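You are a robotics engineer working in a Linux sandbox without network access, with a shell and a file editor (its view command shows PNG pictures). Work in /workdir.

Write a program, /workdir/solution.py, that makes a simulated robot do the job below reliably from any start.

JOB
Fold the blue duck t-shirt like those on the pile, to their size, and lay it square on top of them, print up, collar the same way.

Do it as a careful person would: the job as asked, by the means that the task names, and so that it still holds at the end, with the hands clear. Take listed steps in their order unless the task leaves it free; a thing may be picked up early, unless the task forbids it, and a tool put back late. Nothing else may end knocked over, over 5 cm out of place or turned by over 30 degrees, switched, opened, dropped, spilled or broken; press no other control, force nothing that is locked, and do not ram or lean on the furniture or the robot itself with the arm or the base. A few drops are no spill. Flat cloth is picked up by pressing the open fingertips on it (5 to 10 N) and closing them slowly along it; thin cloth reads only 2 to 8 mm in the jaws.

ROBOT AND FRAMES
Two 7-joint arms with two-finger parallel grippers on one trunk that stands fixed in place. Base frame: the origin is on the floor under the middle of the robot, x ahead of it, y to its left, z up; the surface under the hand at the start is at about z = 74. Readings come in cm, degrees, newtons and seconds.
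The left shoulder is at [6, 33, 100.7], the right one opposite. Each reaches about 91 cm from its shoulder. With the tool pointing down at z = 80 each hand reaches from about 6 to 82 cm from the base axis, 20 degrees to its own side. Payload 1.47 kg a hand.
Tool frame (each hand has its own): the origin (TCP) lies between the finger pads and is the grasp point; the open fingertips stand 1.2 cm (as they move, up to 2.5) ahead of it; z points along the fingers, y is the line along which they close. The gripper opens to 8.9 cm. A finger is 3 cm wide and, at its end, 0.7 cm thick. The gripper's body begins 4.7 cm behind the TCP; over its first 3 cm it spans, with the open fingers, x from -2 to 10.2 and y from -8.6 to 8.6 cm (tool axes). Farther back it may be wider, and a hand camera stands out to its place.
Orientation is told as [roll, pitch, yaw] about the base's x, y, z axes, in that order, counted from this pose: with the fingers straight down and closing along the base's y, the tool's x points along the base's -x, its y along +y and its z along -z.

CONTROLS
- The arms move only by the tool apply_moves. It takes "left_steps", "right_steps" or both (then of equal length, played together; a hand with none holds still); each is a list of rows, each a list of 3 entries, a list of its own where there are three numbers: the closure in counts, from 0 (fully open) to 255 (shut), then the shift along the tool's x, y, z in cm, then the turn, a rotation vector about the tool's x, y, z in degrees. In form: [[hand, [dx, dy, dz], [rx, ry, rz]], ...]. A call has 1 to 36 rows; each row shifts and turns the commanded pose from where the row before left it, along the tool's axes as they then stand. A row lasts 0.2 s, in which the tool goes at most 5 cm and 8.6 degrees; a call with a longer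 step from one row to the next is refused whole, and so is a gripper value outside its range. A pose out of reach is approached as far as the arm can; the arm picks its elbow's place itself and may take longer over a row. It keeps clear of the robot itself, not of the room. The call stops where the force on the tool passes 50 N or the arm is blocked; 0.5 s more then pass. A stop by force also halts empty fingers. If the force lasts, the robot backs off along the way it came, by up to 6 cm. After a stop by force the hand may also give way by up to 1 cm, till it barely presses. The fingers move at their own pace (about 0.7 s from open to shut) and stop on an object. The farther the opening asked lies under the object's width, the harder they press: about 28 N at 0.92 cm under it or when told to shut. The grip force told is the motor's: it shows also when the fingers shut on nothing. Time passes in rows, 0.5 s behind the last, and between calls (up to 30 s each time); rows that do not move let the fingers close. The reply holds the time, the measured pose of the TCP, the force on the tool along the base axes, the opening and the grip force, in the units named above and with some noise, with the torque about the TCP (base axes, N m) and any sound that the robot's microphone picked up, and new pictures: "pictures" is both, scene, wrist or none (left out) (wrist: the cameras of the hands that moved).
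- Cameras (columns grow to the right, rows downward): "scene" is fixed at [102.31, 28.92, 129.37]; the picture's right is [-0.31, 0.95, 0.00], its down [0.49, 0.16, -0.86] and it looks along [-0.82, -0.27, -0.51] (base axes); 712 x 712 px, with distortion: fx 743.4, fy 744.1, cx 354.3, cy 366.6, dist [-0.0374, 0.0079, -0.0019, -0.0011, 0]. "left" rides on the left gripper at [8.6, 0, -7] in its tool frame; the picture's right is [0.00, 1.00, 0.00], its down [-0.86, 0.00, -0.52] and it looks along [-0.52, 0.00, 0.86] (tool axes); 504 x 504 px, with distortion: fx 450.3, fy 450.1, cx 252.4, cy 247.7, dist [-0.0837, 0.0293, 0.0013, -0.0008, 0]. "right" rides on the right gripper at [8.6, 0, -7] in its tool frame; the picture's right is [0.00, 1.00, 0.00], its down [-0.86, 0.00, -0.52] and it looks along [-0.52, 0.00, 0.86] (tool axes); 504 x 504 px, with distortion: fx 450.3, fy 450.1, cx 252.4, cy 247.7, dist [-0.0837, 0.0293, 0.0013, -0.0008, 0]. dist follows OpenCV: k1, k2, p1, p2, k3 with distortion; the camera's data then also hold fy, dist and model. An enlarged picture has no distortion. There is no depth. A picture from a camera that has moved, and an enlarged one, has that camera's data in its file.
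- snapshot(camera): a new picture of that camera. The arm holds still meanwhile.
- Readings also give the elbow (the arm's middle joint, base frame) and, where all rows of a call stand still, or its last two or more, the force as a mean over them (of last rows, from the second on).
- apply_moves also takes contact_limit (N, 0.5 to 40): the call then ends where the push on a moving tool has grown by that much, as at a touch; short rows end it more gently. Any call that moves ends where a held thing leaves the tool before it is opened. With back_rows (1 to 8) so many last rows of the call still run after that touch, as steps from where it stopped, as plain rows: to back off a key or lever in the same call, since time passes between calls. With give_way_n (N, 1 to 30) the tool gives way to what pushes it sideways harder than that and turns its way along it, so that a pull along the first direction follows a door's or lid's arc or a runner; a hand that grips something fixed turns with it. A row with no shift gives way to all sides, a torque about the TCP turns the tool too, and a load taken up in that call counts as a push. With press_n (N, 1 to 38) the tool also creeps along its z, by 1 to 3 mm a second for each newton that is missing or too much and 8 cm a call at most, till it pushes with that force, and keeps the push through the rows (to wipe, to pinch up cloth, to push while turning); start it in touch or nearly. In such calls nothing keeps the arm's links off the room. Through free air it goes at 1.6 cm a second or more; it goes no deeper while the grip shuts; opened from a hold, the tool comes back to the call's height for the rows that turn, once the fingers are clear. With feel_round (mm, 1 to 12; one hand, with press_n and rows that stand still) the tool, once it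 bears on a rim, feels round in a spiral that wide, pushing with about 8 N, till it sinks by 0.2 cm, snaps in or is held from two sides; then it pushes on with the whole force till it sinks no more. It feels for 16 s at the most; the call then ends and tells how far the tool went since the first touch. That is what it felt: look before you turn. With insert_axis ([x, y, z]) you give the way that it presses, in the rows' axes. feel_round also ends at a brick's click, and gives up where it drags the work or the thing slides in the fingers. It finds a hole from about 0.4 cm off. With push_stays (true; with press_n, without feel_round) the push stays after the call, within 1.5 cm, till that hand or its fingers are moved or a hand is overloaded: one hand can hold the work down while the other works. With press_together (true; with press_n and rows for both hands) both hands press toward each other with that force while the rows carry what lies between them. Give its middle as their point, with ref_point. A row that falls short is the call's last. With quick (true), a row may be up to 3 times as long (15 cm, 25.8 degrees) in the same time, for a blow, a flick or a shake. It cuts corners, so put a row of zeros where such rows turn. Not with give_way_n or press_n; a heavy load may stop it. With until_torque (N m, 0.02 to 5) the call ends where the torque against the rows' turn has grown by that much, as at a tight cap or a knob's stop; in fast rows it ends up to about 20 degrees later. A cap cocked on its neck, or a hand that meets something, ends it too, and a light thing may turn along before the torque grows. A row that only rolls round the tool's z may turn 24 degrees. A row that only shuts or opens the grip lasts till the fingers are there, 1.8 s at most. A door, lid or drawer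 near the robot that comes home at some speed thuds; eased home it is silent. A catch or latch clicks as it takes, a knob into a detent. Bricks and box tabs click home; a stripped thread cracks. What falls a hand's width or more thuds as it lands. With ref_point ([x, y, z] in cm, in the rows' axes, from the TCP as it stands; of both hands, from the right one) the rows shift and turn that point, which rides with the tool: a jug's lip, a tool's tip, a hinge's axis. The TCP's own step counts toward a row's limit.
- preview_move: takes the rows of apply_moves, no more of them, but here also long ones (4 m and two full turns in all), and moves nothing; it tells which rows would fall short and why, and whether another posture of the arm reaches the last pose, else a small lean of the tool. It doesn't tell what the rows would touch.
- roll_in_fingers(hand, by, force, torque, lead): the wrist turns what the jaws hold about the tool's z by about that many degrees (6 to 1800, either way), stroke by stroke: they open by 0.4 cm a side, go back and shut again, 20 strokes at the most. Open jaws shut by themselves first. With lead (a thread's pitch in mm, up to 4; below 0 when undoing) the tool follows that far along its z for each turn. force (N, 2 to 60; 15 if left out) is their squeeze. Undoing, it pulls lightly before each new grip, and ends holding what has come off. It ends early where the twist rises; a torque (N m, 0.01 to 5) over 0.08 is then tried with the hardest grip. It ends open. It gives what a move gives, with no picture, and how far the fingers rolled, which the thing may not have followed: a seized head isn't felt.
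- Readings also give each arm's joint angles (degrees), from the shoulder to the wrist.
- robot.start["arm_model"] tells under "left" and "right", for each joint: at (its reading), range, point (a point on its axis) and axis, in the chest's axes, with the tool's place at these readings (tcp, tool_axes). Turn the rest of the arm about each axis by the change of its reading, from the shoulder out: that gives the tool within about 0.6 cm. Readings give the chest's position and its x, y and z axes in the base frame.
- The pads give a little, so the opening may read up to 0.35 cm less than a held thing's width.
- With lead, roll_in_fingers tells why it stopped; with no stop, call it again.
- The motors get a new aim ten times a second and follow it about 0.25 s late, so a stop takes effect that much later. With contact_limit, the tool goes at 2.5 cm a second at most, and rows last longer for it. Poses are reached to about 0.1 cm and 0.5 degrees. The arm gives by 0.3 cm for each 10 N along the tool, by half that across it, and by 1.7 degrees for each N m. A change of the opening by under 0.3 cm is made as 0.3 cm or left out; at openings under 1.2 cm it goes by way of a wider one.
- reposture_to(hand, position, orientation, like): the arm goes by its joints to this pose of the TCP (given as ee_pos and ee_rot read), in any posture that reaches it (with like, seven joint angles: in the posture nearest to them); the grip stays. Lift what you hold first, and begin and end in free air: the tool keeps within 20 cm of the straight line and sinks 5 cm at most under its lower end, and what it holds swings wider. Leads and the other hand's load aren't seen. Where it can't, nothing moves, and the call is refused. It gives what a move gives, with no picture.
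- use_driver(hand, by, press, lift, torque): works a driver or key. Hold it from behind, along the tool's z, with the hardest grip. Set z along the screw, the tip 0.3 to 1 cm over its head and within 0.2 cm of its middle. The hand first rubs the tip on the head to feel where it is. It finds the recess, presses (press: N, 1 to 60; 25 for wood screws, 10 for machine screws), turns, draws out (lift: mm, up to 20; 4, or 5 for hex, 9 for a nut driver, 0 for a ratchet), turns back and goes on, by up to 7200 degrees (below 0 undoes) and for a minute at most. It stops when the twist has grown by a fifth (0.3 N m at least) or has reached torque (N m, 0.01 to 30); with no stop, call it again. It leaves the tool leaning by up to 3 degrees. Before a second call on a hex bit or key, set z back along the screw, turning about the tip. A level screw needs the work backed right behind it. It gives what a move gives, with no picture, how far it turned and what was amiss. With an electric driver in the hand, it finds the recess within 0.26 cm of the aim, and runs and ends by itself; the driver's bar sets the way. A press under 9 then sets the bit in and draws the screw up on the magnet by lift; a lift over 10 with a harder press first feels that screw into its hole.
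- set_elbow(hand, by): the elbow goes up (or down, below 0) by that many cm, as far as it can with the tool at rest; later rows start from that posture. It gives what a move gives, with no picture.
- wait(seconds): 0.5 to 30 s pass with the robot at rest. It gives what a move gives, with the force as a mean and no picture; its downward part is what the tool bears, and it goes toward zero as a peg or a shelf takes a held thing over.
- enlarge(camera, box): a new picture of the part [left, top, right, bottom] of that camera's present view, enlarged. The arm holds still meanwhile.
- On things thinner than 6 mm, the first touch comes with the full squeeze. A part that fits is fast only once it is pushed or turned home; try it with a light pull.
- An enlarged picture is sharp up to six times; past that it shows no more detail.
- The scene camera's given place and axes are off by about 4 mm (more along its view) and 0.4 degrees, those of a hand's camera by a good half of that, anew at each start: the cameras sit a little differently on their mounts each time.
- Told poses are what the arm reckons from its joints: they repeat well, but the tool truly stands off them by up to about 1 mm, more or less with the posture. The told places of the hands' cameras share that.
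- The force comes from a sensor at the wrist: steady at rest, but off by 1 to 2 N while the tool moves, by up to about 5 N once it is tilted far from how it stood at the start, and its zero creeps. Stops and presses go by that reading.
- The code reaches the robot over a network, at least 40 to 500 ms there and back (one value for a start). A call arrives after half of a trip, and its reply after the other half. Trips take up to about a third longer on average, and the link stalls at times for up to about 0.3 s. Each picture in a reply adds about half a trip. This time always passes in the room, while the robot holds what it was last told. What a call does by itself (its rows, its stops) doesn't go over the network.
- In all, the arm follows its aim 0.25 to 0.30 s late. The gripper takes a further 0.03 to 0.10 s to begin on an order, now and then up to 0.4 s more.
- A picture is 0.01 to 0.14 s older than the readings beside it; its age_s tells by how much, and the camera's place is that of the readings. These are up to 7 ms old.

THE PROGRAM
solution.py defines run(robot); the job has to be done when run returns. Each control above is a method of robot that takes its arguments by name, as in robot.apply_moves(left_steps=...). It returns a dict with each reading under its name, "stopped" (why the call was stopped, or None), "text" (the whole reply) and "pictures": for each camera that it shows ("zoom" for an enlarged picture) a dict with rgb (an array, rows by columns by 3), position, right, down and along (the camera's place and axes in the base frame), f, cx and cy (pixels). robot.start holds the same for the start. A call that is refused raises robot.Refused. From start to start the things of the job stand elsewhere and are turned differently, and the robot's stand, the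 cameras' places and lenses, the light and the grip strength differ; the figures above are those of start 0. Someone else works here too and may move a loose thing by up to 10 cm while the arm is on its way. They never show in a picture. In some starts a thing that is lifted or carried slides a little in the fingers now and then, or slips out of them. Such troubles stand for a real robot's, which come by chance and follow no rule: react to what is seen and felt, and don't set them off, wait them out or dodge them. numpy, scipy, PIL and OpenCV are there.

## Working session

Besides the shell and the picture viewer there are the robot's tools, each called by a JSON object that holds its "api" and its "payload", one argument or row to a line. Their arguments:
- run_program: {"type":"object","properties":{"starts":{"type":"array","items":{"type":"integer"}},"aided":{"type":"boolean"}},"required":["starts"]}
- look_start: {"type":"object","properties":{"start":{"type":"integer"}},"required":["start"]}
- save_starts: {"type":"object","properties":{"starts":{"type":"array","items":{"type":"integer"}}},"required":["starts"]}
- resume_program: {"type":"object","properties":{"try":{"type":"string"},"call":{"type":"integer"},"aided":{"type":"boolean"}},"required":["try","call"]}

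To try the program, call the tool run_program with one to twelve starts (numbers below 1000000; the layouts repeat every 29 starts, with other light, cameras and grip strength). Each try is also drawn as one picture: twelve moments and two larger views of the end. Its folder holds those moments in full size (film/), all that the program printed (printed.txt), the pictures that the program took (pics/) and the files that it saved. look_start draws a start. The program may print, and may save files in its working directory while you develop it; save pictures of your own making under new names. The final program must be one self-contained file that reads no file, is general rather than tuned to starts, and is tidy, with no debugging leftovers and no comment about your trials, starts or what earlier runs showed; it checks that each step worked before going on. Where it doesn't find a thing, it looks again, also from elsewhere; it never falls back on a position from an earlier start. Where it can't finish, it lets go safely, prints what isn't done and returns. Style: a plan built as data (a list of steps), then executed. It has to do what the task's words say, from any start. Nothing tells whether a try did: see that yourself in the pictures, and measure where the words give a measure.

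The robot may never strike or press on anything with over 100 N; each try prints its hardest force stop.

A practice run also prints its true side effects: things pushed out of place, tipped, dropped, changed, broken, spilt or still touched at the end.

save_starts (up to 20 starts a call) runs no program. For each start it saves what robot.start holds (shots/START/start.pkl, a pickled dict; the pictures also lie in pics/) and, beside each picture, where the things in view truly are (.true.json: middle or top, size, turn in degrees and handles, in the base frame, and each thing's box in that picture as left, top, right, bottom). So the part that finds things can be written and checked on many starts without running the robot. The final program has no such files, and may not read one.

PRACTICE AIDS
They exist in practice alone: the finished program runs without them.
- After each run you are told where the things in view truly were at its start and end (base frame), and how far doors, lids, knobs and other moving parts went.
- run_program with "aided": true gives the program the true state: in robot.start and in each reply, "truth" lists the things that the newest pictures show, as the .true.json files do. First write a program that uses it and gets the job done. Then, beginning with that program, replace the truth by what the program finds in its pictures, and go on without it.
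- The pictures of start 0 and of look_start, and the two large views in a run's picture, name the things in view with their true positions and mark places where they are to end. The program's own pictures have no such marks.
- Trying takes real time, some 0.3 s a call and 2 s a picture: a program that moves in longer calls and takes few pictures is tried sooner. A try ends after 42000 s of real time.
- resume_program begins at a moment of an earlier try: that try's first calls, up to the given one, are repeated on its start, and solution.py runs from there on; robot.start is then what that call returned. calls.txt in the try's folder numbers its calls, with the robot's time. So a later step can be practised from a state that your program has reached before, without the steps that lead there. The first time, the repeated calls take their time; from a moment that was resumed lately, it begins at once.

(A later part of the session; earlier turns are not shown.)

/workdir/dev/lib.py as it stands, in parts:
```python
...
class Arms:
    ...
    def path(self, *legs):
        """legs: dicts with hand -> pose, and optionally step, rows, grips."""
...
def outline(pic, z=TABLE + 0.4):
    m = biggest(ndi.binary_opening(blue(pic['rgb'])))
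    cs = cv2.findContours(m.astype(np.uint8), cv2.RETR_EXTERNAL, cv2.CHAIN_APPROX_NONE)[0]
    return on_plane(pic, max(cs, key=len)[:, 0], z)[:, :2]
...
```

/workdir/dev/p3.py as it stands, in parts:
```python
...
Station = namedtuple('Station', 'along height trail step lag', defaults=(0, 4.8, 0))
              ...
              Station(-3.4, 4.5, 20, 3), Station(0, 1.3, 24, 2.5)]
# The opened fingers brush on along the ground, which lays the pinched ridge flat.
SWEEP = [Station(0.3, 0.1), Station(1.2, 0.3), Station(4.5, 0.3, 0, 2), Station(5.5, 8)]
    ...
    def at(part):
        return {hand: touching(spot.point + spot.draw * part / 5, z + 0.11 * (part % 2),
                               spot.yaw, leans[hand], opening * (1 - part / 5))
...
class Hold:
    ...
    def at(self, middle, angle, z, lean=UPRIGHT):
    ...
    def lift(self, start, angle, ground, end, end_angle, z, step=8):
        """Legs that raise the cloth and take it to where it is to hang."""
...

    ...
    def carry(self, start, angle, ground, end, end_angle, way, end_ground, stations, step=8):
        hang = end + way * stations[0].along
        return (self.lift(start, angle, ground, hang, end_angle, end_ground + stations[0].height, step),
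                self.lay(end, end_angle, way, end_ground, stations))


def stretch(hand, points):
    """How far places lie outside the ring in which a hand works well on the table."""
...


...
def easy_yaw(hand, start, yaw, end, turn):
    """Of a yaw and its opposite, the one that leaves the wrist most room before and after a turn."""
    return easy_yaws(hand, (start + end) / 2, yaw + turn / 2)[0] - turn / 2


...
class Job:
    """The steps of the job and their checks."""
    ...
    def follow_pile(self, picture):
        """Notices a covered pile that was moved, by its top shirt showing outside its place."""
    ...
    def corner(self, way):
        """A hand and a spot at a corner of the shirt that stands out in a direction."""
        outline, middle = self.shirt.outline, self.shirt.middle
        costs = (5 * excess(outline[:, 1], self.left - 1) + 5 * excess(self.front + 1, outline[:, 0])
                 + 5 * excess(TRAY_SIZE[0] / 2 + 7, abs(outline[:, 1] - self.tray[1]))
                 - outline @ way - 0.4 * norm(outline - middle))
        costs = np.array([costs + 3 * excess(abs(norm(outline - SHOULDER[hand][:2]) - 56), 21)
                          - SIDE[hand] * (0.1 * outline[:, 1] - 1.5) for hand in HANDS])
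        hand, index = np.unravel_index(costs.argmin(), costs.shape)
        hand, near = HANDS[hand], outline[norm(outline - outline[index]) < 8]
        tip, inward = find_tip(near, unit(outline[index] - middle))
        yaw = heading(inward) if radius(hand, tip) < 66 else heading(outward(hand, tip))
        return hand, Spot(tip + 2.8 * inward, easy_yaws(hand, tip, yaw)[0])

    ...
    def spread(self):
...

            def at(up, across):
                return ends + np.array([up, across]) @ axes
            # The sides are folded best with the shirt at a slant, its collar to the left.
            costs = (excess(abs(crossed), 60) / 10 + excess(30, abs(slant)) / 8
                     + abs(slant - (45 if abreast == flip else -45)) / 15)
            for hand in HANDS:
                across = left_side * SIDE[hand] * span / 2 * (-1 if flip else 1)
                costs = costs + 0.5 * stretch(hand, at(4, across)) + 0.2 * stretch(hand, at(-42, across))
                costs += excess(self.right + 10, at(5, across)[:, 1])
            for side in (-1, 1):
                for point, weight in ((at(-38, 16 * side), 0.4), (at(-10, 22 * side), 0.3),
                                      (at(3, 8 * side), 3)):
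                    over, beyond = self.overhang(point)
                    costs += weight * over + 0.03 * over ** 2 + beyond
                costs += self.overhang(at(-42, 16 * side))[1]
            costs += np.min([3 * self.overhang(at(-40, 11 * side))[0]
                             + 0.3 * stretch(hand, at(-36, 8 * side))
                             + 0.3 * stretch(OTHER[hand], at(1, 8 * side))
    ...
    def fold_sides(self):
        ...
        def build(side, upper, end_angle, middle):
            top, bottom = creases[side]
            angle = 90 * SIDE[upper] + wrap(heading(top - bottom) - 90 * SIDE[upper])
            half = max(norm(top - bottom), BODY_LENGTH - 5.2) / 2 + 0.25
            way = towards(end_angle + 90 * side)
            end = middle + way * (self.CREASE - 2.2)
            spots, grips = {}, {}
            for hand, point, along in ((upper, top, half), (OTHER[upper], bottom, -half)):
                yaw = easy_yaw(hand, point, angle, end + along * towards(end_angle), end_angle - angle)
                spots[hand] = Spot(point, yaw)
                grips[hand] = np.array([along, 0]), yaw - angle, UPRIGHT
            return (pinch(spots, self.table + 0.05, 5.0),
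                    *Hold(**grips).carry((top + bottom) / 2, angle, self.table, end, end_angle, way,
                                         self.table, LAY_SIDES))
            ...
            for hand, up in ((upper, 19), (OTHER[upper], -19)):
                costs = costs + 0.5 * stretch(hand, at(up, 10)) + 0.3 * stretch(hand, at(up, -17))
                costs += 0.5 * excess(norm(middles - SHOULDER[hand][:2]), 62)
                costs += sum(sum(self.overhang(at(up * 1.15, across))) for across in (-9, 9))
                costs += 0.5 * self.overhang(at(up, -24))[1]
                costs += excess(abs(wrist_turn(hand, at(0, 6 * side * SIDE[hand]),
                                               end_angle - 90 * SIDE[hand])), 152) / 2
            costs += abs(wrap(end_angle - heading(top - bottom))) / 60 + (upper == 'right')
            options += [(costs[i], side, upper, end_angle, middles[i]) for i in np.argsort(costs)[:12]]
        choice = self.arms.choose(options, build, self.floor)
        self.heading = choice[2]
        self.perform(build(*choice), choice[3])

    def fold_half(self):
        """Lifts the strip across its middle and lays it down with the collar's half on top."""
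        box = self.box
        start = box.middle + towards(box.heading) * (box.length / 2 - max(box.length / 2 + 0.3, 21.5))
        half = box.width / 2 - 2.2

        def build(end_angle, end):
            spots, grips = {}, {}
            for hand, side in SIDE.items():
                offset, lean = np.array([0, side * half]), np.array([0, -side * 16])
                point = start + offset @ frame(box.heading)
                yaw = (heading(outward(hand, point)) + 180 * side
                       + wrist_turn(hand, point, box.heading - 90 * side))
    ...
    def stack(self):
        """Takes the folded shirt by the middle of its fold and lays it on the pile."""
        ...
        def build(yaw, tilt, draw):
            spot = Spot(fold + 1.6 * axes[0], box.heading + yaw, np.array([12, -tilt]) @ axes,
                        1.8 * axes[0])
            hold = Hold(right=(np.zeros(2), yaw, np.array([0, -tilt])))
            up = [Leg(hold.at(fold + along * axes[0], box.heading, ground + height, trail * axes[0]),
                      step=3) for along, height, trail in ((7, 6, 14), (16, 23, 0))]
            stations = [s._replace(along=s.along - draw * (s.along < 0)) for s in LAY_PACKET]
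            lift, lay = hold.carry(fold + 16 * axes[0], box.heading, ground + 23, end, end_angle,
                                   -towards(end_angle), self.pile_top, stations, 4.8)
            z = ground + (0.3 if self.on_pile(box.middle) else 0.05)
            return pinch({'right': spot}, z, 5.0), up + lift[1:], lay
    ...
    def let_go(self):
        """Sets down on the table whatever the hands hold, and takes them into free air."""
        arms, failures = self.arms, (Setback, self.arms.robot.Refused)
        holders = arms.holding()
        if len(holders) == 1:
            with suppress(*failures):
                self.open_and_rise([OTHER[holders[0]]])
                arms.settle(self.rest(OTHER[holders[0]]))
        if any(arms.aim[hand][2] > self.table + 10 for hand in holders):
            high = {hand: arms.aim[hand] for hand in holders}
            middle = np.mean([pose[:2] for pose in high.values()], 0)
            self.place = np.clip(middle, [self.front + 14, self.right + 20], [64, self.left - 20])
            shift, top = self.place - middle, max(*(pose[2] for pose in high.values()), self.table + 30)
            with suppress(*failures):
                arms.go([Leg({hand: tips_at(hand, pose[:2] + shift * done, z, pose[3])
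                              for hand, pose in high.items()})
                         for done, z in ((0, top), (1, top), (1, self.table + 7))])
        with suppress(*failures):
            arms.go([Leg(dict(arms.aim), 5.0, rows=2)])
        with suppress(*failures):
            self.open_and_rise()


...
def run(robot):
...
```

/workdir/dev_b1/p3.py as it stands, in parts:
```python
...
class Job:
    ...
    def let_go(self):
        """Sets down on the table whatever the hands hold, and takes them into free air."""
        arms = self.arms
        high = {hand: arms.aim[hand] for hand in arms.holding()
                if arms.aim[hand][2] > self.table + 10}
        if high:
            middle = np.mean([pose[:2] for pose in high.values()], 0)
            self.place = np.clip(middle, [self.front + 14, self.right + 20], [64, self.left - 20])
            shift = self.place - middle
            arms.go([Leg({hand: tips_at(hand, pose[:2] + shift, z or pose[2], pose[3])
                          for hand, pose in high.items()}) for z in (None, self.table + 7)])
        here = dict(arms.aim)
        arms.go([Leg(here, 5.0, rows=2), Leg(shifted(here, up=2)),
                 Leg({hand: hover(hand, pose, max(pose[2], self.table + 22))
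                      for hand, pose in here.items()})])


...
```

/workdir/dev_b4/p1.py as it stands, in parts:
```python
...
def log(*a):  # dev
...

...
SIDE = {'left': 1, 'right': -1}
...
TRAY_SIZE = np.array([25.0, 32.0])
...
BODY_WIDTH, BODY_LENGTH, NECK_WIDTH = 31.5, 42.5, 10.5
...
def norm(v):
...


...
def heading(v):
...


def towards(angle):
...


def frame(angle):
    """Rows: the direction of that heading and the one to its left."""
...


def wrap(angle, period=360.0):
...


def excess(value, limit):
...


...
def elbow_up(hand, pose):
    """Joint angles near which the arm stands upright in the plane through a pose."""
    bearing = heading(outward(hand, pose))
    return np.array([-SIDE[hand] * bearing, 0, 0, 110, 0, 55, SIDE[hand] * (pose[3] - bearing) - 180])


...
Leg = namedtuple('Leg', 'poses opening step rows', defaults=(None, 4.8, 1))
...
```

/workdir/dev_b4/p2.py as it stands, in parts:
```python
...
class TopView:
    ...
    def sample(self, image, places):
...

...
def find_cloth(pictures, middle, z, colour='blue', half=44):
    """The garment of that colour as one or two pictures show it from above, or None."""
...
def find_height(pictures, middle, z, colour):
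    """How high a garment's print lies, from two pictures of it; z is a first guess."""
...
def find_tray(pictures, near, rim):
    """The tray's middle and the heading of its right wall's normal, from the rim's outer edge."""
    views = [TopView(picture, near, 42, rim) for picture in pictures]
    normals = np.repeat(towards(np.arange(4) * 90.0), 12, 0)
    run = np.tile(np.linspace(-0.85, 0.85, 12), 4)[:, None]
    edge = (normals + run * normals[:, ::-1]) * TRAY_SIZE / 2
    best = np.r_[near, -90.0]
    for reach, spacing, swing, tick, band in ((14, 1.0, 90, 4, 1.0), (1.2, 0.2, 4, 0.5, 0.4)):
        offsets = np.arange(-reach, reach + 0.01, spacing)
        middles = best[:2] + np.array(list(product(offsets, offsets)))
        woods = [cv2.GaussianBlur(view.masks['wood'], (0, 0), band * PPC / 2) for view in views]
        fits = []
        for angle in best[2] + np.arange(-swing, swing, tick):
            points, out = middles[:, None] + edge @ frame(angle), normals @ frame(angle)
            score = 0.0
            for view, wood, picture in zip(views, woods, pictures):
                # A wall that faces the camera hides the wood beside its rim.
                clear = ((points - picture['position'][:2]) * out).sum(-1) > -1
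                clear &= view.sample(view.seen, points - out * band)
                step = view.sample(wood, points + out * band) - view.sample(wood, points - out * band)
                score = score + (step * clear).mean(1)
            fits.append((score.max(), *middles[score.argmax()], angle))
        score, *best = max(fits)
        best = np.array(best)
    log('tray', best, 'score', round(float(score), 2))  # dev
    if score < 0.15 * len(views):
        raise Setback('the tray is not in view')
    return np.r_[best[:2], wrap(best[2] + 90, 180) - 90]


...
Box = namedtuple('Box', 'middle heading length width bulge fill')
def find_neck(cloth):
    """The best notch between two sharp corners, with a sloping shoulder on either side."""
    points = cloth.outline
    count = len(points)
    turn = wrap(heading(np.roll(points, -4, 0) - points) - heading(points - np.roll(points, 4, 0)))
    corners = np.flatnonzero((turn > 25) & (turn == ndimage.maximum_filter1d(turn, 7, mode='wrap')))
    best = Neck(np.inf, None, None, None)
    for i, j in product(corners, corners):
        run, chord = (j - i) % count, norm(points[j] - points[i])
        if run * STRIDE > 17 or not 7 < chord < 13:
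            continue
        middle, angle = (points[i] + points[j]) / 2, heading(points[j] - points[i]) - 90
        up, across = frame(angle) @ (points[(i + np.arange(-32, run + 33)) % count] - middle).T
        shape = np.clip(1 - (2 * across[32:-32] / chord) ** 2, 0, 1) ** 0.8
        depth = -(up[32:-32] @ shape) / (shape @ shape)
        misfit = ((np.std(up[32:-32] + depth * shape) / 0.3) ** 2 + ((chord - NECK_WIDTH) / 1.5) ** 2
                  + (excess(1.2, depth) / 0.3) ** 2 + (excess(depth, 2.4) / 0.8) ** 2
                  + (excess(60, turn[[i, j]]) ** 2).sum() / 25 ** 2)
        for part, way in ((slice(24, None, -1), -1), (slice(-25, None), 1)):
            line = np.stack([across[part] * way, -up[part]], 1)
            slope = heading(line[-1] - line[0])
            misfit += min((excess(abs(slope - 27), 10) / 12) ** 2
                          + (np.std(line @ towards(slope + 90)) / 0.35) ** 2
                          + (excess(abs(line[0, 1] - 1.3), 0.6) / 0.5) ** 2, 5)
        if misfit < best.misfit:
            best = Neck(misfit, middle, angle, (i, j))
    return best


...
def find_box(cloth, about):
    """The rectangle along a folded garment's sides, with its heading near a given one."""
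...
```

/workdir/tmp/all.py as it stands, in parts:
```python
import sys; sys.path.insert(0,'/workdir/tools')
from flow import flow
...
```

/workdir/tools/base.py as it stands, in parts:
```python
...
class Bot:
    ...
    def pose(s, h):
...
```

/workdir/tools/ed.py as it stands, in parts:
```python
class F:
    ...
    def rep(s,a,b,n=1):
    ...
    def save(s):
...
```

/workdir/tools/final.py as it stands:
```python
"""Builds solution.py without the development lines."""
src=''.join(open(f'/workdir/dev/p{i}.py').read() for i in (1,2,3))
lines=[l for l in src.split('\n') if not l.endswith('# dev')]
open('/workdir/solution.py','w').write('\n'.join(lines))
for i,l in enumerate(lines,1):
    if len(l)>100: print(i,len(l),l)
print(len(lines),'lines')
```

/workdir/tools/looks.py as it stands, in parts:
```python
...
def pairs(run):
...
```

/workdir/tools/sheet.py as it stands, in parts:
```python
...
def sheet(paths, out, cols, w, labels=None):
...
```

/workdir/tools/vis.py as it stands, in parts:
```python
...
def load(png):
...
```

```bash
cd /workdir && cat > tmp/e_fin2.py <<'E'
import sys; sys.path.insert(0,'/workdir/tools')
from ed import F
F('p1.py').rep("""    return np.array([-SIDE[hand] * bearing, 0, 0, 110, 0, 55, SIDE[hand] * (pose[3] - bearing) - 180])
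""","""    roll = SIDE[hand] * (pose[3] - bearing) - 180
    return np.array([-SIDE[hand] * bearing, 0, 0, 110, 0, 55, roll])
""").save()
f=F('p2.py')
f.rep("""                step = view.sample(wood, points + out * band) - view.sample(wood, points - out * band)
                score = score + (step * clear).mean(1)
""","""                outer, inner = (view.sample(wood, points + out * way) for way in (band, -band))
                score = score + ((outer - inner) * clear).mean(1)
""")
f.rep("""        misfit = ((np.std(up[32:-32] + depth * shape) / 0.3) ** 2 + ((chord - NECK_WIDTH) / 1.5) ** 2
""","""        misfit = ((np.std(up[32:-32] + depth * shape) / 0.3) ** 2
                  + ((chord - NECK_WIDTH) / 1.5) ** 2
""")
f.save()
f=F('p3.py')
f.rep("""        hang = end + way * stations[0].along
        return (self.lift(start, angle, ground, hang, end_angle, end_ground + stations[0].height, step),
""","""        hang, z = end + way * stations[0].along, end_ground + stations[0].height
        return (self.lift(start, angle, ground, hang, end_angle, z, step),
""")
f.rep("Of a yaw and its opposite, the one that leaves the wrist most room before and after a turn.","A yaw or its opposite, whichever leaves the wrist most room before and after a turn.")
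f.rep("""        costs = (5 * excess(outline[:, 1], self.left - 1) + 5 * excess(self.front + 1, outline[:, 0])
                 + 5 * excess(TRAY_SIZE[0] / 2 + 7, abs(outline[:, 1] - self.tray[1]))
                 - outline @ way - 0.4 * norm(outline - middle))
""","""        blocked = (excess(outline[:, 1], self.left - 1) + excess(self.front + 1, outline[:, 0])
                   + excess(TRAY_SIZE[0] / 2 + 7, abs(outline[:, 1] - self.tray[1])))
        costs = 5 * blocked - outline @ way - 0.4 * norm(outline - middle)
""")
f.rep("""                costs = costs + 0.5 * stretch(hand, at(4, across)) + 0.2 * stretch(hand, at(-42, across))
                costs += excess(self.right + 10, at(5, across)[:, 1])
""","""                costs = costs + excess(self.right + 10, at(5, across)[:, 1])
                costs += 0.5 * stretch(hand, at(4, across)) + 0.2 * stretch(hand, at(-42, across))
""")
f.rep("""                yaw = easy_yaw(hand, point, angle, end + along * towards(end_angle), end_angle - angle)
""","""                goal = end + along * towards(end_angle)
                yaw = easy_yaw(hand, point, angle, goal, end_angle - angle)
""")
f.rep("""            options += [(costs[i], side, upper, end_angle, middles[i]) for i in np.argsort(costs)[:12]]
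""","""            options += [(costs[i], side, upper, end_angle, middles[i])
                        for i in np.argsort(costs)[:12]]
""")
f.rep("""        start = box.middle + towards(box.heading) * (box.length / 2 - max(box.length / 2 + 0.3, 21.5))
""","""        upper_half = max(box.length / 2 + 0.3, 21.5)
        start = box.middle + towards(box.heading) * (box.length / 2 - upper_half)
""")
f.rep("""            up = [Leg(hold.at(fold + along * axes[0], box.heading, ground + height, trail * axes[0]),
                      step=3) for along, height, trail in ((7, 6, 14), (16, 23, 0))]
""","""            up = [Leg(hold.at(fold + s.along * axes[0], box.heading, ground + s.height,
                              s.trail * axes[0]), step=s.step) for s in PEEL]
""")
f.rep("""            lift, lay = hold.carry(fold + 16 * axes[0], box.heading, ground + 23, end, end_angle,
                                   -towards(end_angle), self.pile_top, stations, 4.8)
""","""            lift, lay = hold.carry(fold + PEEL[-1].along * axes[0], box.heading,
                                   ground + PEEL[-1].height, end, end_angle,
                                   -towards(end_angle), self.pile_top, stations, 4.8)
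""")
f.rep("""# The opened fingers brush on along""","""# The folded shirt comes off the ground from its fold toward its collar, without sliding.
PEEL = [Station(7, 6, 14, 3), Station(16, 23, 0, 3)]
# The opened fingers brush on along""")
f.rep("""            shift, top = self.place - middle, max(*(pose[2] for pose in high.values()), self.table + 30)
""","""            shift = self.place - middle
            top = max(*(pose[2] for pose in high.values()), self.table + 30)
""")
f.save()
E
python tmp/e_fin2.py; python tools/final.py
cat > tmp/fp.py <<'E'
import sys,glob,re; sys.path[:0]=['/workdir/tools','/workdir']
import numpy as np,vis,solution as S
for r in sorted(glob.glob('/workdir/runs/022_*')):
    p=re.findall(r'pile ([\d.]+) (\[.*?\]) (\S+) (\S+) (\S+)',open(r+'/log.txt').read())[-1]
    m=np.array(eval(p[1])); out=[]
    for n in ('010','012'):
      for d in ([0,0],[4,-6]):
        j=S.Job.__new__(S.Job); j.pile=S.Box(m+d,float(p[2]),float(p[3]),float(p[4]),0,1); j.pile_top=float(p[0])+.45
        j.follow_pile(vis.load(f'{r}/pics/{n}_right.png')); out.append(np.round(j.pile.middle-m,1).tolist())
    print(r[-12:],out)
E
python tmp/fp.py; cat tmp/all.py | head -30
```

```text
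1349 lines
022_start121 [[0.0, 0.0], [0.2, 0.5], [0.0, 0.0], [-0.5, 0.1]]
022_start150 [[0.0, 0.0], [0.1, 0.4], [0.0, 0.0], [-0.4, 0.1]]
022_start179 [[0.0, 0.0], [0.2, 0.4], [0.0, 0.0], [-0.4, 0.1]]
/022_start34 [[0.0, 0.0], [0.2, 0.3], [0.0, 0.0], [-0.5, 0.1]]
/022_start41 [[0.0, 0.0], [0.1, 0.3], [0.0, 0.0], [-0.4, -0.2]]
s/022_start5 [[0.0, 0.0], [0.2, 0.4], [0.0, 0.0], [-0.5, 0.1]]
/022_start63 [[0.0, 0.0], [0.2, 0.4], [0.0, 0.0], [-0.5, 0.2]]
/022_start65 [[0.0, 0.0], [0.1, 0.4], [0.0, 0.0], [-0.3, -0.1]]
import sys; sys.path.insert(0,'/workdir/tools')
from flow import flow
from multiprocessing import Pool
C=[(18,32),(23,48),(33,47),(28,17),(38,17),(43,32)]
def f(a): return flow(*a)
a=[x for x in sys.argv[1:] if x[0]!='-']
args=[(F,L,int(a[0]),a[1],False,'-m' in sys.argv,eval(a[2]) if len(a)>2 else None) for F,L in C]
with Pool(2) as p: print('\n'.join(p.map(f,args)))Traceback (most recent call last):
  File "/workdir/tmp/fp.py", line 9, in <module>
    j.follow_pile(vis.load(f'{r}/pics/{n}_right.png')); out.append(np.round(j.pile.middle-m,1).tolist())
                  ~~~~~~~~^^^^^^^^^^^^^^^^^^^^^^^^^^^
  File "/workdir/tools/vis.py", line 3, in load
    c=json.load(open(png[:-4]+'.json'))
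                ~~~~^^^^^^^^^^^^^^^^^^
FileNotFoundError: [Errno 2] No such file or directory: '/workdir/runs/022_start74/pics/012_right.json'
```

```bash
cd /workdir && sed -n 1,200p tools/flow.py | head -120; (timeout 500 python tmp/all.py 0 up 2>&1 | tail -12)
```

```text
"""Dry run of the whole plan with made-up outlines. usage: flow.py F L [variant] [up|down|sure] [-v] [-m] [-r(edo)]"""
import sys,pickle,time,numpy as np,io
sys.path[:0]=['/workdir/tools','/workdir']
import mock, solution as S
K=pickle.load(open('/workdir/tmp/cloths.pkl','rb'))
def moved(c,frm,a0,to,a1,duck=True):
    R=S.frame(a0).T@S.frame(a1); f=lambda p:(p-frm)@R+to
    m=f(c[1]); return S.Cloth(f(c[0]),m,c[2],m+np.zeros((4000 if duck else 0,2)),True)
def rect(m,a,l,w,duck=True):
    t=np.linspace(-.5,.5,int(l*4),endpoint=False); u=np.linspace(-.5,.5,int(w*4),endpoint=False)
    P=np.concatenate([np.stack([t*l,-w/2+0*t],1),np.stack([l/2+0*u,u*w],1),np.stack([-t*l,w/2+0*t],1),np.stack([-l/2+0*u,-u*w],1)])
    return S.Cloth(m+P@S.frame(a),np.array(m,float),l*w*.96,m+(l/2-14.3)*S.towards(a)+np.zeros((4000 if duck else 0,2)),True)
def flow(F,L,variant=1,face='up',verbose=False,mirror=False,redo=None):
    m=mock.Mock(0,render=False); out=[]; W=dict(kind='heap',tray=np.array([F+22.,L-35,-75]),up=face!='down',n=0,redo=redo)
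    S.log=lambda *a: out.append(' '.join(str(np.round(x,1).tolist() if isinstance(x,(np.ndarray,float)) else x) for x in a))
    job=S.Job(m); job.variant=variant
    def cloth(pics,middle,z,colour='blue',**k):
        if colour=='green': return rect(np.array([F+21.,L-116]),2,21.3,17.3)
        k=W['kind']
        if k=='heap': return rect(W['tray'][:2],0,20,20)
        if k=='lump': return rect(W['at'],20,22,16)
        if k=='rope':
            h=W['hand']; p=job.arms.aim[h][:2]; n=W['len']
            return rect(p-[0,S.SIDE[h]*n/2],90,n,3)
        if k=='diag':
            c=moved(K['008_start1/pics/024'],np.array([54.,-3]),0,W['at'],0,face=='sure')
            if mirror: f=lambda p:p*[1,-1]+[0,2*W['at'][1]]; c=c._replace(outline=f(c.outline)[::-1],middle=f(c.middle))
            return c._replace(area=850)
        if k=='flat': return moved(K['009_start1/pics/053'],np.array([56.,-.6]),184,W['at'],job.heading,W['up'])
        if k=='strip': return rect(W['at'],job.heading,42.5,16.3)
        return rect(W['at'],job.heading,21.5,16.3)
    S.find_cloth=cloth; S.find_tray=lambda *a:W['tray'].copy(); S.find_edges=lambda *a:(float(F),float(L)); S.find_height=lambda *a:77.7
    pics=job.pictures
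    def pictures(place,h,*a):
        fr=sys._getframe(1)
        if fr.f_code.co_name=='slide_tray' and 'end' in fr.f_locals: W['tray']=np.array(fr.f_locals['goal'],float)
        return pics(place,h,*a)
    job.pictures=pictures
    rope=job.lay_rope
    W['lens']=[22,37,42.5] if mirror else [22,42.5]
    def lay_rope(h,*a): W.update(kind='rope',hand=h,len=W['lens'].pop(0) if W['lens'] else 42.5); return rope(h,*a)
    job.lay_rope=lay_rope
    ch=job.arms.choose
    def choose(o,b,f):
        r=ch(o,b,f)
        if 'spread' in b.__qualname__ and r[2]: W['up']=not W['up']
        return r
    job.arms.choose=choose
    look=job.look
    def look2(*a):
        fr=sys._getframe(1); name=fr.f_code.co_name
        k={2:'diag',3:'flat',4:'strip',5:'packet',6:'packet'}.get(fr.f_locals['index']) if name=='attempt' else None
        if name=='grab' and W['kind']=='rope': k='lump'
        if k=='diag': W['up']=face!='down'
        if k: W.update(kind=k,at=job.place.copy())
        r=look(*a)
        if name=='attempt' and '-2' in sys.argv: look(*S.PLAN[fr.f_locals['index']].views[-1])
        return r
    job.look=look2
    t=time.time(); i=0; n=0
    while i<len(S.PLAN) and n<22:
        j=S.attempt(job,i); n+=1
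        if W['redo'] is not None and i==W['redo'][0] and j>i:
            j=W['redo'][1]; W['redo']=None; W['lens']=[8,14,24,42.5] if i>3 else []; out.append('SETBACK (made up)')
        i=j
    keep=out
    if not verbose:
        keep=[];step=''
        for l in out:
            if l.startswith('STEP'): step=l[5:20]
            elif l.startswith(('choose','SETBACK','grab')): keep.append('  '+l)
            elif 'WARN' in l: keep.append(f'     {step}: {l.strip()}')
    return f'== F={F} L={L} v{variant} {face} mirror={mirror} steps={n} done={i==len(S.PLAN)} sim={m.t:.0f} cpu={time.time()-t:.0f}\n'+'\n'.join(l[:200] for l in keep)
if __name__=='__main__':
    a=[x for x in sys.argv[1:] if x[0]!='-']
    print(flow(int(a[0]),int(a[1]),int(a[2]) if len(a)>2 else 1,a[3] if len(a)>3 else 'up','-v' in sys.argv,'-m' in sys.argv,eval(a[4]) if len(a)>4 else None))
== F=18 L=32 v0 up mirror=False steps=9 done=True sim=242 cpu=9

== F=23 L=48 v0 up mirror=False steps=9 done=True sim=241 cpu=10

== F=33 L=47 v0 up mirror=False steps=9 done=True sim=242 cpu=11

== F=28 L=17 v0 up mirror=False steps=9 done=True sim=242 cpu=9

== F=38 L=17 v0 up mirror=False steps=9 done=True sim=244 cpu=9

== F=43 L=32 v0 up mirror=False steps=9 done=True sim=243 cpu=8
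```

```bash
cd /workdir && mkdir -p dev_b5 && cp dev/p?.py dev_b5/ && cp solution.py dev_b5/solution.py && python -c "import solution"
```

```text
(no output)
```

{"api": "run_program", "payload": {
  "starts": [203,204,205,206,209,211,212,213,215,218,220,231]
}}

```text
start 203: the program ran to its end; ended at 308 s after 127 calls; force stops 0; side effects: none; picture: runs/023_start203/film.png
truly, at the start (base frame, cm): blue duck t-shirt middle [55.1, 8.5, 77.5], its own corners (two of the hem, then the upper outer ends) [[58.9, 6.3, 74.6], [53.0, 6.4, 74.5], [47.1, 3.9, 74.5], [59.2, 12.9, 74.5]], the middle of its top edge [49.2, 9.0, 76.6], 20% lying open; washing tray middle [55.2, 7.4, 77.2], turned -80.0 degrees
truly, at the end (base frame, cm): 
shake the shirt out: the result does not look right

start 204: the program ran to its end; ended at 366 s after 132 calls; force stops 0; side effects: none; picture: runs/023_start204/film.png
truly, at the start (base frame, cm): blue duck t-shirt middle [56.1, -3.5, 77.5], its own corners (two of the hem, then the upper outer ends) [[60.1, -5.2, 74.6], [54.3, -5.8, 74.5], [48.8, -9.0, 74.5], [59.7, 1.4, 74.5]], the middle of its top edge [50.2, -3.7, 76.6], 20% lying open; washing tray middle [56.3, -4.6, 77.2], turned -73.0 degrees
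truly, at the end (base frame, cm): 
shake the shirt out: the result does not look right

start 205: the program ran to its end; ended at 308 s after 132 calls; force stops 0; side effects: none; picture: runs/023_start205/film.png
truly, at the start (base frame, cm): blue duck t-shirt middle [66.5, -5.9, 77.5], its own corners (two of the hem, then the upper outer ends) [[68.8, -9.5, 74.6], [63.7, -6.6, 74.5], [57.3, -6.1, 74.5], [72.3, -3.9, 74.5]], the middle of its top edge [61.6, -2.6, 76.6], 20% lying open; washing tray middle [66.1, -6.8, 77.2], turned -109.0 degrees
truly, at the end (base frame, cm): 
shake the shirt out: the result does not look right

start 206: the program ran to its end; ended at 445 s after 178 calls; force stops 0; side effects: none; picture: runs/023_start206/film.png
truly, at the start (base frame, cm): blue duck t-shirt middle [50.7, -21.6, 77.5], its own corners (two of the hem, then the upper outer ends) [[54.9, -22.8, 74.6], [49.1, -24.1, 74.5], [44.0, -27.9, 74.5], [53.7, -16.3, 74.5]], the middle of its top edge [44.9, -22.4, 76.6], 20% lying open; washing tray middle [51.0, -22.6, 77.2], turned -67.0 degrees
truly, at the end (base frame, cm): 
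lay it flat, print up: the result does not look right
lay it flat, print up: the result does not look right
lay it flat, print up: the result does not look right
lay it flat, print up: the result does not look right
lay it flat, print up: laying it out again does not help
lay it flat, print up: the result does not look right

start 209: the program ran to its end; ended at 354 s after 148 calls; force stops 0; side effects: none; picture: runs/023_start209/film.png
truly, at the start (base frame, cm): blue duck t-shirt middle [58.8, -15.1, 77.5], its own corners (two of the hem, then the upper outer ends) [[62.9, -16.6, 74.6], [57.0, -17.5, 74.5], [51.7, -21.0, 74.5], [62.0, -10.0, 74.5]], the middle of its top edge [52.9, -15.6, 76.6], 20% lying open; washing tray middle [59.0, -16.2, 77.2], turned -70.0 degrees
truly, at the end (base frame, cm): 
lay it flat, print up: the result does not look right
lay it flat, print up: the result does not look right

start 211: the program ran to its end; ended at 343 s after 127 calls; force stops 0; side effects: none; picture: runs/023_start211/film.png
truly, at the start (base frame, cm): blue duck t-shirt middle [52.3, 2.4, 77.5], its own corners (two of the hem, then the upper outer ends) [[55.5, -0.5, 74.6], [49.7, 0.9, 74.5], [43.5, -0.3, 74.5], [57.2, 5.9, 74.5]], the middle of its top edge [46.6, 4.3, 76.6], 20% lying open; washing tray middle [52.1, 1.4, 77.2], turned -93.0 degrees
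truly, at the end (base frame, cm): 
shake the shirt out: the result does not look right

start 212: the program ran to its end; ended at 536 s after 206 calls; force stops 0; side effects: none; picture: runs/023_start212/film.png
truly, at the start (base frame, cm): blue duck t-shirt middle [59.4, 4.2, 77.5], its own corners (two of the hem, then the upper outer ends) [[63.6, 3.1, 74.6], [57.9, 1.7, 74.5], [52.8, -2.2, 74.5], [62.3, 9.6, 74.5]], the middle of its top edge [53.6, 3.3, 76.6], 20% lying open; washing tray middle [59.7, 3.2, 77.2], turned -66.0 degrees
truly, at the end (base frame, cm): 
lay it flat, print up: the result does not look right
lay it flat, print up: the result does not look right
lay it flat, print up: the result does not look right
lay it flat, print up: the result does not look right
lay it flat, print up: laying it out again does not help
shake the shirt out: the result does not look right
lay it flat, print up: the result does not look right

start 213: the program ran to its end; ended at 331 s after 140 calls; force stops 0; side effects: none; picture: runs/023_start213/film.png
truly, at the start (base frame, cm): blue duck t-shirt middle [49.8, -13.9, 77.5], its own corners (two of the hem, then the upper outer ends) [[52.7, -17.1, 74.6], [47.1, -15.1, 74.5], [40.8, -15.6, 74.5], [55.1, -11.0, 74.5]], the middle of its top edge [44.4, -11.5, 76.6], 20% lying open; washing tray middle [49.5, -14.9, 77.2], turned -99.0 degrees
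truly, at the end (base frame, cm): 
shake the shirt out: the result does not look right
lay it flat, print up: the result does not look right

start 215: the program ran to its end; ended at 360 s after 132 calls; force stops 0; side effects: none; picture: runs/023_start215/film.png
truly, at the start (base frame, cm): blue duck t-shirt middle [46.1, -2.9, 77.5], its own corners (two of the hem, then the upper outer ends) [[48.7, -6.4, 74.6], [43.3, -3.9, 74.5], [37.0, -3.8, 74.5], [51.7, -0.5, 74.5]], the middle of its top edge [41.0, 0.0, 76.6], 20% lying open; washing tray middle [45.7, -3.9, 77.2], turned -104.0 degrees
truly, at the end (base frame, cm): 
shake the shirt out: the result does not look right

start 218: the program ran to its end; ended at 585 s after 220 calls; force stops 0; side effects: none; picture: runs/023_start218/film.png
truly, at the start (base frame, cm): blue duck t-shirt middle [61.3, -1.2, 77.5], its own corners (two of the hem, then the upper outer ends) [[64.9, -3.5, 74.6], [59.0, -3.1, 74.5], [53.0, -5.2, 74.5], [65.7, 3.0, 74.5]], the middle of its top edge [55.5, -0.3, 76.6], 20% lying open; washing tray middle [61.3, -2.2, 77.2], turned -84.0 degrees
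truly, at the end (base frame, cm): 
lay it flat, print up: the result does not look right
lay it flat, print up: the arms cannot reach that
shake the shirt out: the result does not look right
shake the shirt out: the result does not look right
lay it flat, print up: the result does not look right
lay it flat, print up: the result does not look right
fold the sides under: the arms cannot reach that

start 220: the program ran to its end; ended at 556 s after 208 calls; force stops 2, the hardest at 63 N; side effects: none; picture: runs/023_start220/film.png
truly, at the start (base frame, cm): blue duck t-shirt middle [48.9, 12.8, 77.5], its own corners (two of the hem, then the upper outer ends) [[52.9, 11.4, 74.6], [47.1, 10.4, 74.5], [41.9, 6.8, 74.5], [52.1, 17.9, 74.5]], the middle of its top edge [43.0, 12.2, 76.6], 20% lying open; washing tray middle [49.1, 11.7, 77.2], turned -70.0 degrees
truly, at the end (base frame, cm): 
shake the shirt out: the result does not look right
lay it flat, print up: a move was stopped: stopped in row 21 (right hand): the force on the tool passed its limit at 63 N (the readings are from after the stop); the commanded pose is now the measured one
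lay it flat, print up: the result does not look right
lay it flat, print up: the result does not look right
lay it flat, print up: the result does not look right

start 231: the program ran to its end; ended at 281 s after 111 calls; force stops 0; side effects: none; picture: runs/023_start231/film.png
truly, at the start (base frame, cm): blue duck t-shirt middle [47.5, 18.7, 77.5], its own corners (two of the hem, then the upper outer ends) [[51.5, 17.1, 74.6], [45.7, 16.3, 74.5], [40.2, 13.0, 74.5], [50.9, 23.7, 74.5]], the middle of its top edge [41.6, 18.4, 76.6], 20% lying open; washing tray middle [47.7, 17.6, 77.2], turned -72.0 degrees
truly, at the end (base frame, cm):
```

```bash
cd /workdir && mkdir -p keep && for r in runs/023_*; do cp -r $r keep/; done; ls runs/023_start203 runs/023_start203/film; python tools/looks.py 023_start203 023_start220
```

```text
runs/023_start203:
calls.txt
film
film.png
pics
printed.txt
solution.py

runs/023_start203/film:
00_0s.png
01_20s.png
02_39s.png
03_58s.png
04_78s.png
05_97s.png
06_127s.png
07_156s.png
08_187s.png
09_225s.png
10_270s.png
11_308s.png
023_start203 [(0, 'left'), (0, 'right'), (0, 'scene'), (4, 'pair'), (8, 'right'), (10, 'right'), (13, 'right'), (18, 'pair'), (33, 'right'), (37, 'right'), (44, 'left'), (44, 'right'), (52, 'left'), (52, 'right'), (63, 'pair'), (69, 'pair'), (77, 'left'), (77, 'right'), (87, 'pair'), (100, 'pair'), (113, 'pair'), (125, 'pair'), (129, 'right'), (131, 'right'), (134, 'right'), (143, 'right'), (148, 'right'), (159, 'pair')]
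023_start220 [(0, 'left'), (0, 'right'), (0, 'scene'), (4, 'pair'), (8, 'right'), (10, 'right'), (13, 'right'), (18, 'pair'), (33, 'right'), (37, 'right'), (44, 'left'), (44, 'right'), (52, 'left'), (52, 'right'), (63, 'pair'), (69, 'pair'), (77, 'left'), (77, 'right'), (88, 'pair'), (104, 'pair'), (110, 'pair'), (117, 'left'), (117, 'right'), (123, 'left'), (123, 'right'), (130, 'left'), (130, 'right'), (139, 'pair'), (151, 'pair'), (156, 'pair'), (163, 'left'), (163, 'right'), (172, 'pair'), (184, 'pair'), (195, 'pair'), (206, 'pair'), (218, 'pair'), (222, 'right'), (224, 'right'), (226, 'right'), (235, 'right'), (239, 'right'), (250, 'pair')]
```

View /workdir/runs/023_start220/film.png

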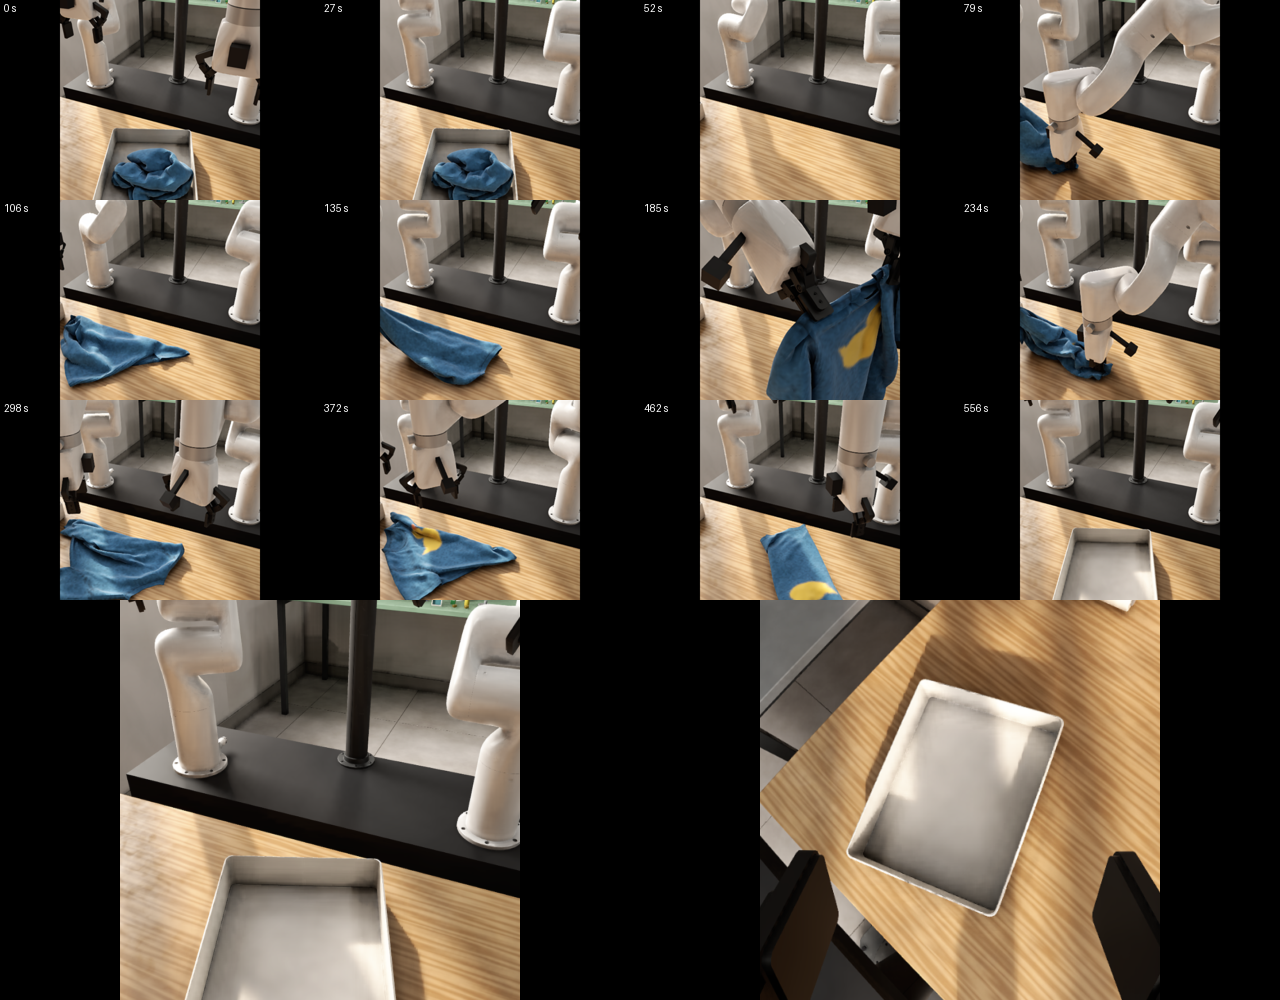

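```bash
cd /workdir && cat > tools/verify.py <<'E'
"""Measures the stack from the pictures of a final run. usage: verify.py out run..."""
import sys; sys.path[:0]=['/workdir/tools','/workdir']
import looks,sheet,vis,numpy as np,cv2,solution as S
from itertools import product
def corners(b): return b.middle+np.array([[.5,.5],[.5,-.5],[-.5,-.5],[-.5,.5]])*[b.length,b.width]@S.frame(b.heading)
def hit(c,z): return (c['position']+c['along']*(z-c['position'][2])/c['along'][2])[:2]
def measure(run):
    P=looks.pairs(run); R=[(n,f[0]) for n,k,f in P if k=='right' and n>0]
    G=[];B=[]
    for n,f in R:
        c=vis.load(f)
        if c['along'][2]>-0.3: continue
        at=hit(c,78)
        if at[1]>-55: continue
        g=S.find_cloth([c],at,78,'green',20); b=S.find_cloth([c],at,79.4,'blue',20)
        if g and g.area>300: G.append((n,f,c,g))
        elif b and 300<b.area<480 and G and S.norm(b.middle-G[-1][3].middle)<9: B.append((n,f,c,b))
    pics=[g[2] for g in G[-2:]]; near=G[-1][3].middle
    z=S.find_height(pics,near,78,'green'); top=S.find_cloth(pics,near,z,'green')
    pile=S.find_box(top,S.heading(top.middle-top.duck.mean(0)))
    n,f,c,_=B[-1]; sh=S.find_cloth([c],pile.middle,z+.45+1.2); box=S.find_box(sh,pile.heading)
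    miss=(corners(box)-corners(pile))@S.frame(pile.heading).T
    o=(sh.outline-pile.middle)@S.frame(pile.heading).T; over=(abs(o)-[pile.length/2,pile.width/2]).max()
    d=S.frame(pile.heading)@(sh.duck.mean(0)-box.middle); dg=S.frame(pile.heading)@(top.duck.mean(0)-pile.middle)
    print(f'{run[9:]:>4} looks {len(B)} pile {pile.length:.1f}x{pile.width:.1f} shirt {box.length:.1f}x{box.width:.1f} turn {S.wrap(box.heading-pile.heading):5.1f} corner miss {abs(miss).max():.1f} over pile {over:.1f} bulge {box.bulge:.1f} fill {box.fill:.2f} duck {len(sh.duck)/64:.0f} at {np.round(d,1)} green duck {np.round(dg,1)}')
    return f,pile,z,G[-1][1]
if __name__=='__main__':
    ims=[];labs=[]
    for r in sys.argv[2:]:
        f,pile,z,g=measure(r); x,y=pile.middle; k=11
        im=looks.top([f],x-15,x+15,y-15,y+15,z=z+1.65,ppc=k); c=corners(pile)-pile.middle
        cv2.polylines(im,[np.int32(np.stack([(15-c[:,1])*k,(15-c[:,0])*k],1))],True,(255,255,255),1)
        ims.append(im); labs.append(r[9:])
    sheet.sheet(ims,sys.argv[1],4,330,labs)
E
python tools/verify.py tmp/v23.png $(ls runs | grep ^023_); grep -n "" runs/023_start220/calls.txt | sed -n 70,100p
```

```text
 203 looks 1 pile 21.0x17.2 shirt 20.8x16.8 turn  -0.0 corner miss 0.5 over pile 0.9 bulge 0.8 fill 0.94 duck 84 at [-3.4 -0.4] green duck [-3.7 -0.2]
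 204 looks 1 pile 21.4x17.6 shirt 21.5x16.9 turn  -0.1 corner miss 0.5 over pile 0.7 bulge 1.1 fill 0.97 duck 80 at [-4.8 -1.2] green duck [-3.8 -0.1]
 205 looks 1 pile 21.4x17.5 shirt 22.0x17.0 turn   5.6 corner miss 1.9 over pile 1.3 bulge 0.3 fill 0.92 duck 84 at [-3.5 -1.2] green duck [-3.8 -0.1]
 206 looks 1 pile 21.4x17.4 shirt 21.8x17.0 turn  -1.8 corner miss 1.4 over pile 1.3 bulge 0.7 fill 0.97 duck 83 at [-5.1 -1.1] green duck [-3.8 -0.2]
 209 looks 1 pile 21.4x17.5 shirt 22.1x18.2 turn   0.6 corner miss 1.2 over pile 1.4 bulge 0.9 fill 0.95 duck 84 at [-3.7 -0.7] green duck [-3.8 -0.1]
 211 looks 1 pile 21.1x17.3 shirt 22.0x18.0 turn  -3.5 corner miss 1.6 over pile 1.7 bulge 1.2 fill 0.94 duck 81 at [-3.7 -1. ] green duck [-3.7 -0.2]
 212 looks 1 pile 21.4x17.6 shirt 22.4x17.9 turn  -3.3 corner miss 1.7 over pile 1.7 bulge 0.5 fill 0.94 duck 88 at [-4.1  0.4] green duck [-3.8 -0.2]
 213 looks 1 pile 21.4x17.5 shirt 22.2x16.2 turn  -4.1 corner miss 1.7 over pile 1.0 bulge 0.5 fill 0.95 duck 82 at [-4.9 -0.5] green duck [-3.8 -0.1]
 215 looks 1 pile 21.4x17.5 shirt 22.2x16.6 turn  -2.1 corner miss 1.2 over pile 1.2 bulge 1.0 fill 0.96 duck 80 at [-3.6  0.2] green duck [-3.7 -0.1]
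 218 looks 1 pile 21.2x17.4 shirt 21.6x17.0 turn  -2.3 corner miss 0.8 over pile 0.9 bulge 0.7 fill 0.96 duck 75 at [-4.3 -0.3] green duck [-3.8 -0.1]
 220 looks 1 pile 21.1x17.4 shirt 21.1x17.2 turn  -0.9 corner miss 0.8 over pile 0.7 bulge 0.3 fill 0.95 duck 92 at [-4.6  0. ] green duck [-3.8 -0. ]
 231 looks 1 pile 21.1x17.3 shirt 22.0x17.6 turn  -5.4 corner miss 1.6 over pile 1.8 bulge 0.7 fill 0.95 duck 85 at [-3.1 -0.4] green duck [-3.7 -0.2]
70:70 178.9 s apply_moves
71:71 184.8 s apply_moves
72:72 190.0 s apply_moves
73:73 193.2 s apply_moves
74:74 194.3 s apply_moves
75:75 196.3 s apply_moves
76:76 198.3 s reposture_to
77:77 200.4 s reposture_to
78:78 202.1 s apply_moves
79:79 202.5 s snapshot
80:80 203.1 s snapshot
81:81 205.6 s reposture_to
82:82 206.9 s reposture_to
83:83 208.1 s apply_moves
84:84 208.4 s snapshot
85:85 209.1 s snapshot
86:86 212.3 s reposture_to
87:87 215.6 s reposture_to
88:88 220.1 s apply_moves
89:89 223.6 s apply_moves
90:90 226.9 s apply_moves
91:91 230.3 s apply_moves
92:92 234.1 s apply_moves
93:93 236.5 s apply_moves
94:94 241.4 s apply_moves
95:95 244.8 s apply_moves
96:96 248.5 s apply_moves
97:97 256.1 s apply_moves
98:98 258.6 s apply_moves
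99:99 263.5 s apply_moves
100:100 266.7 s apply_moves
```

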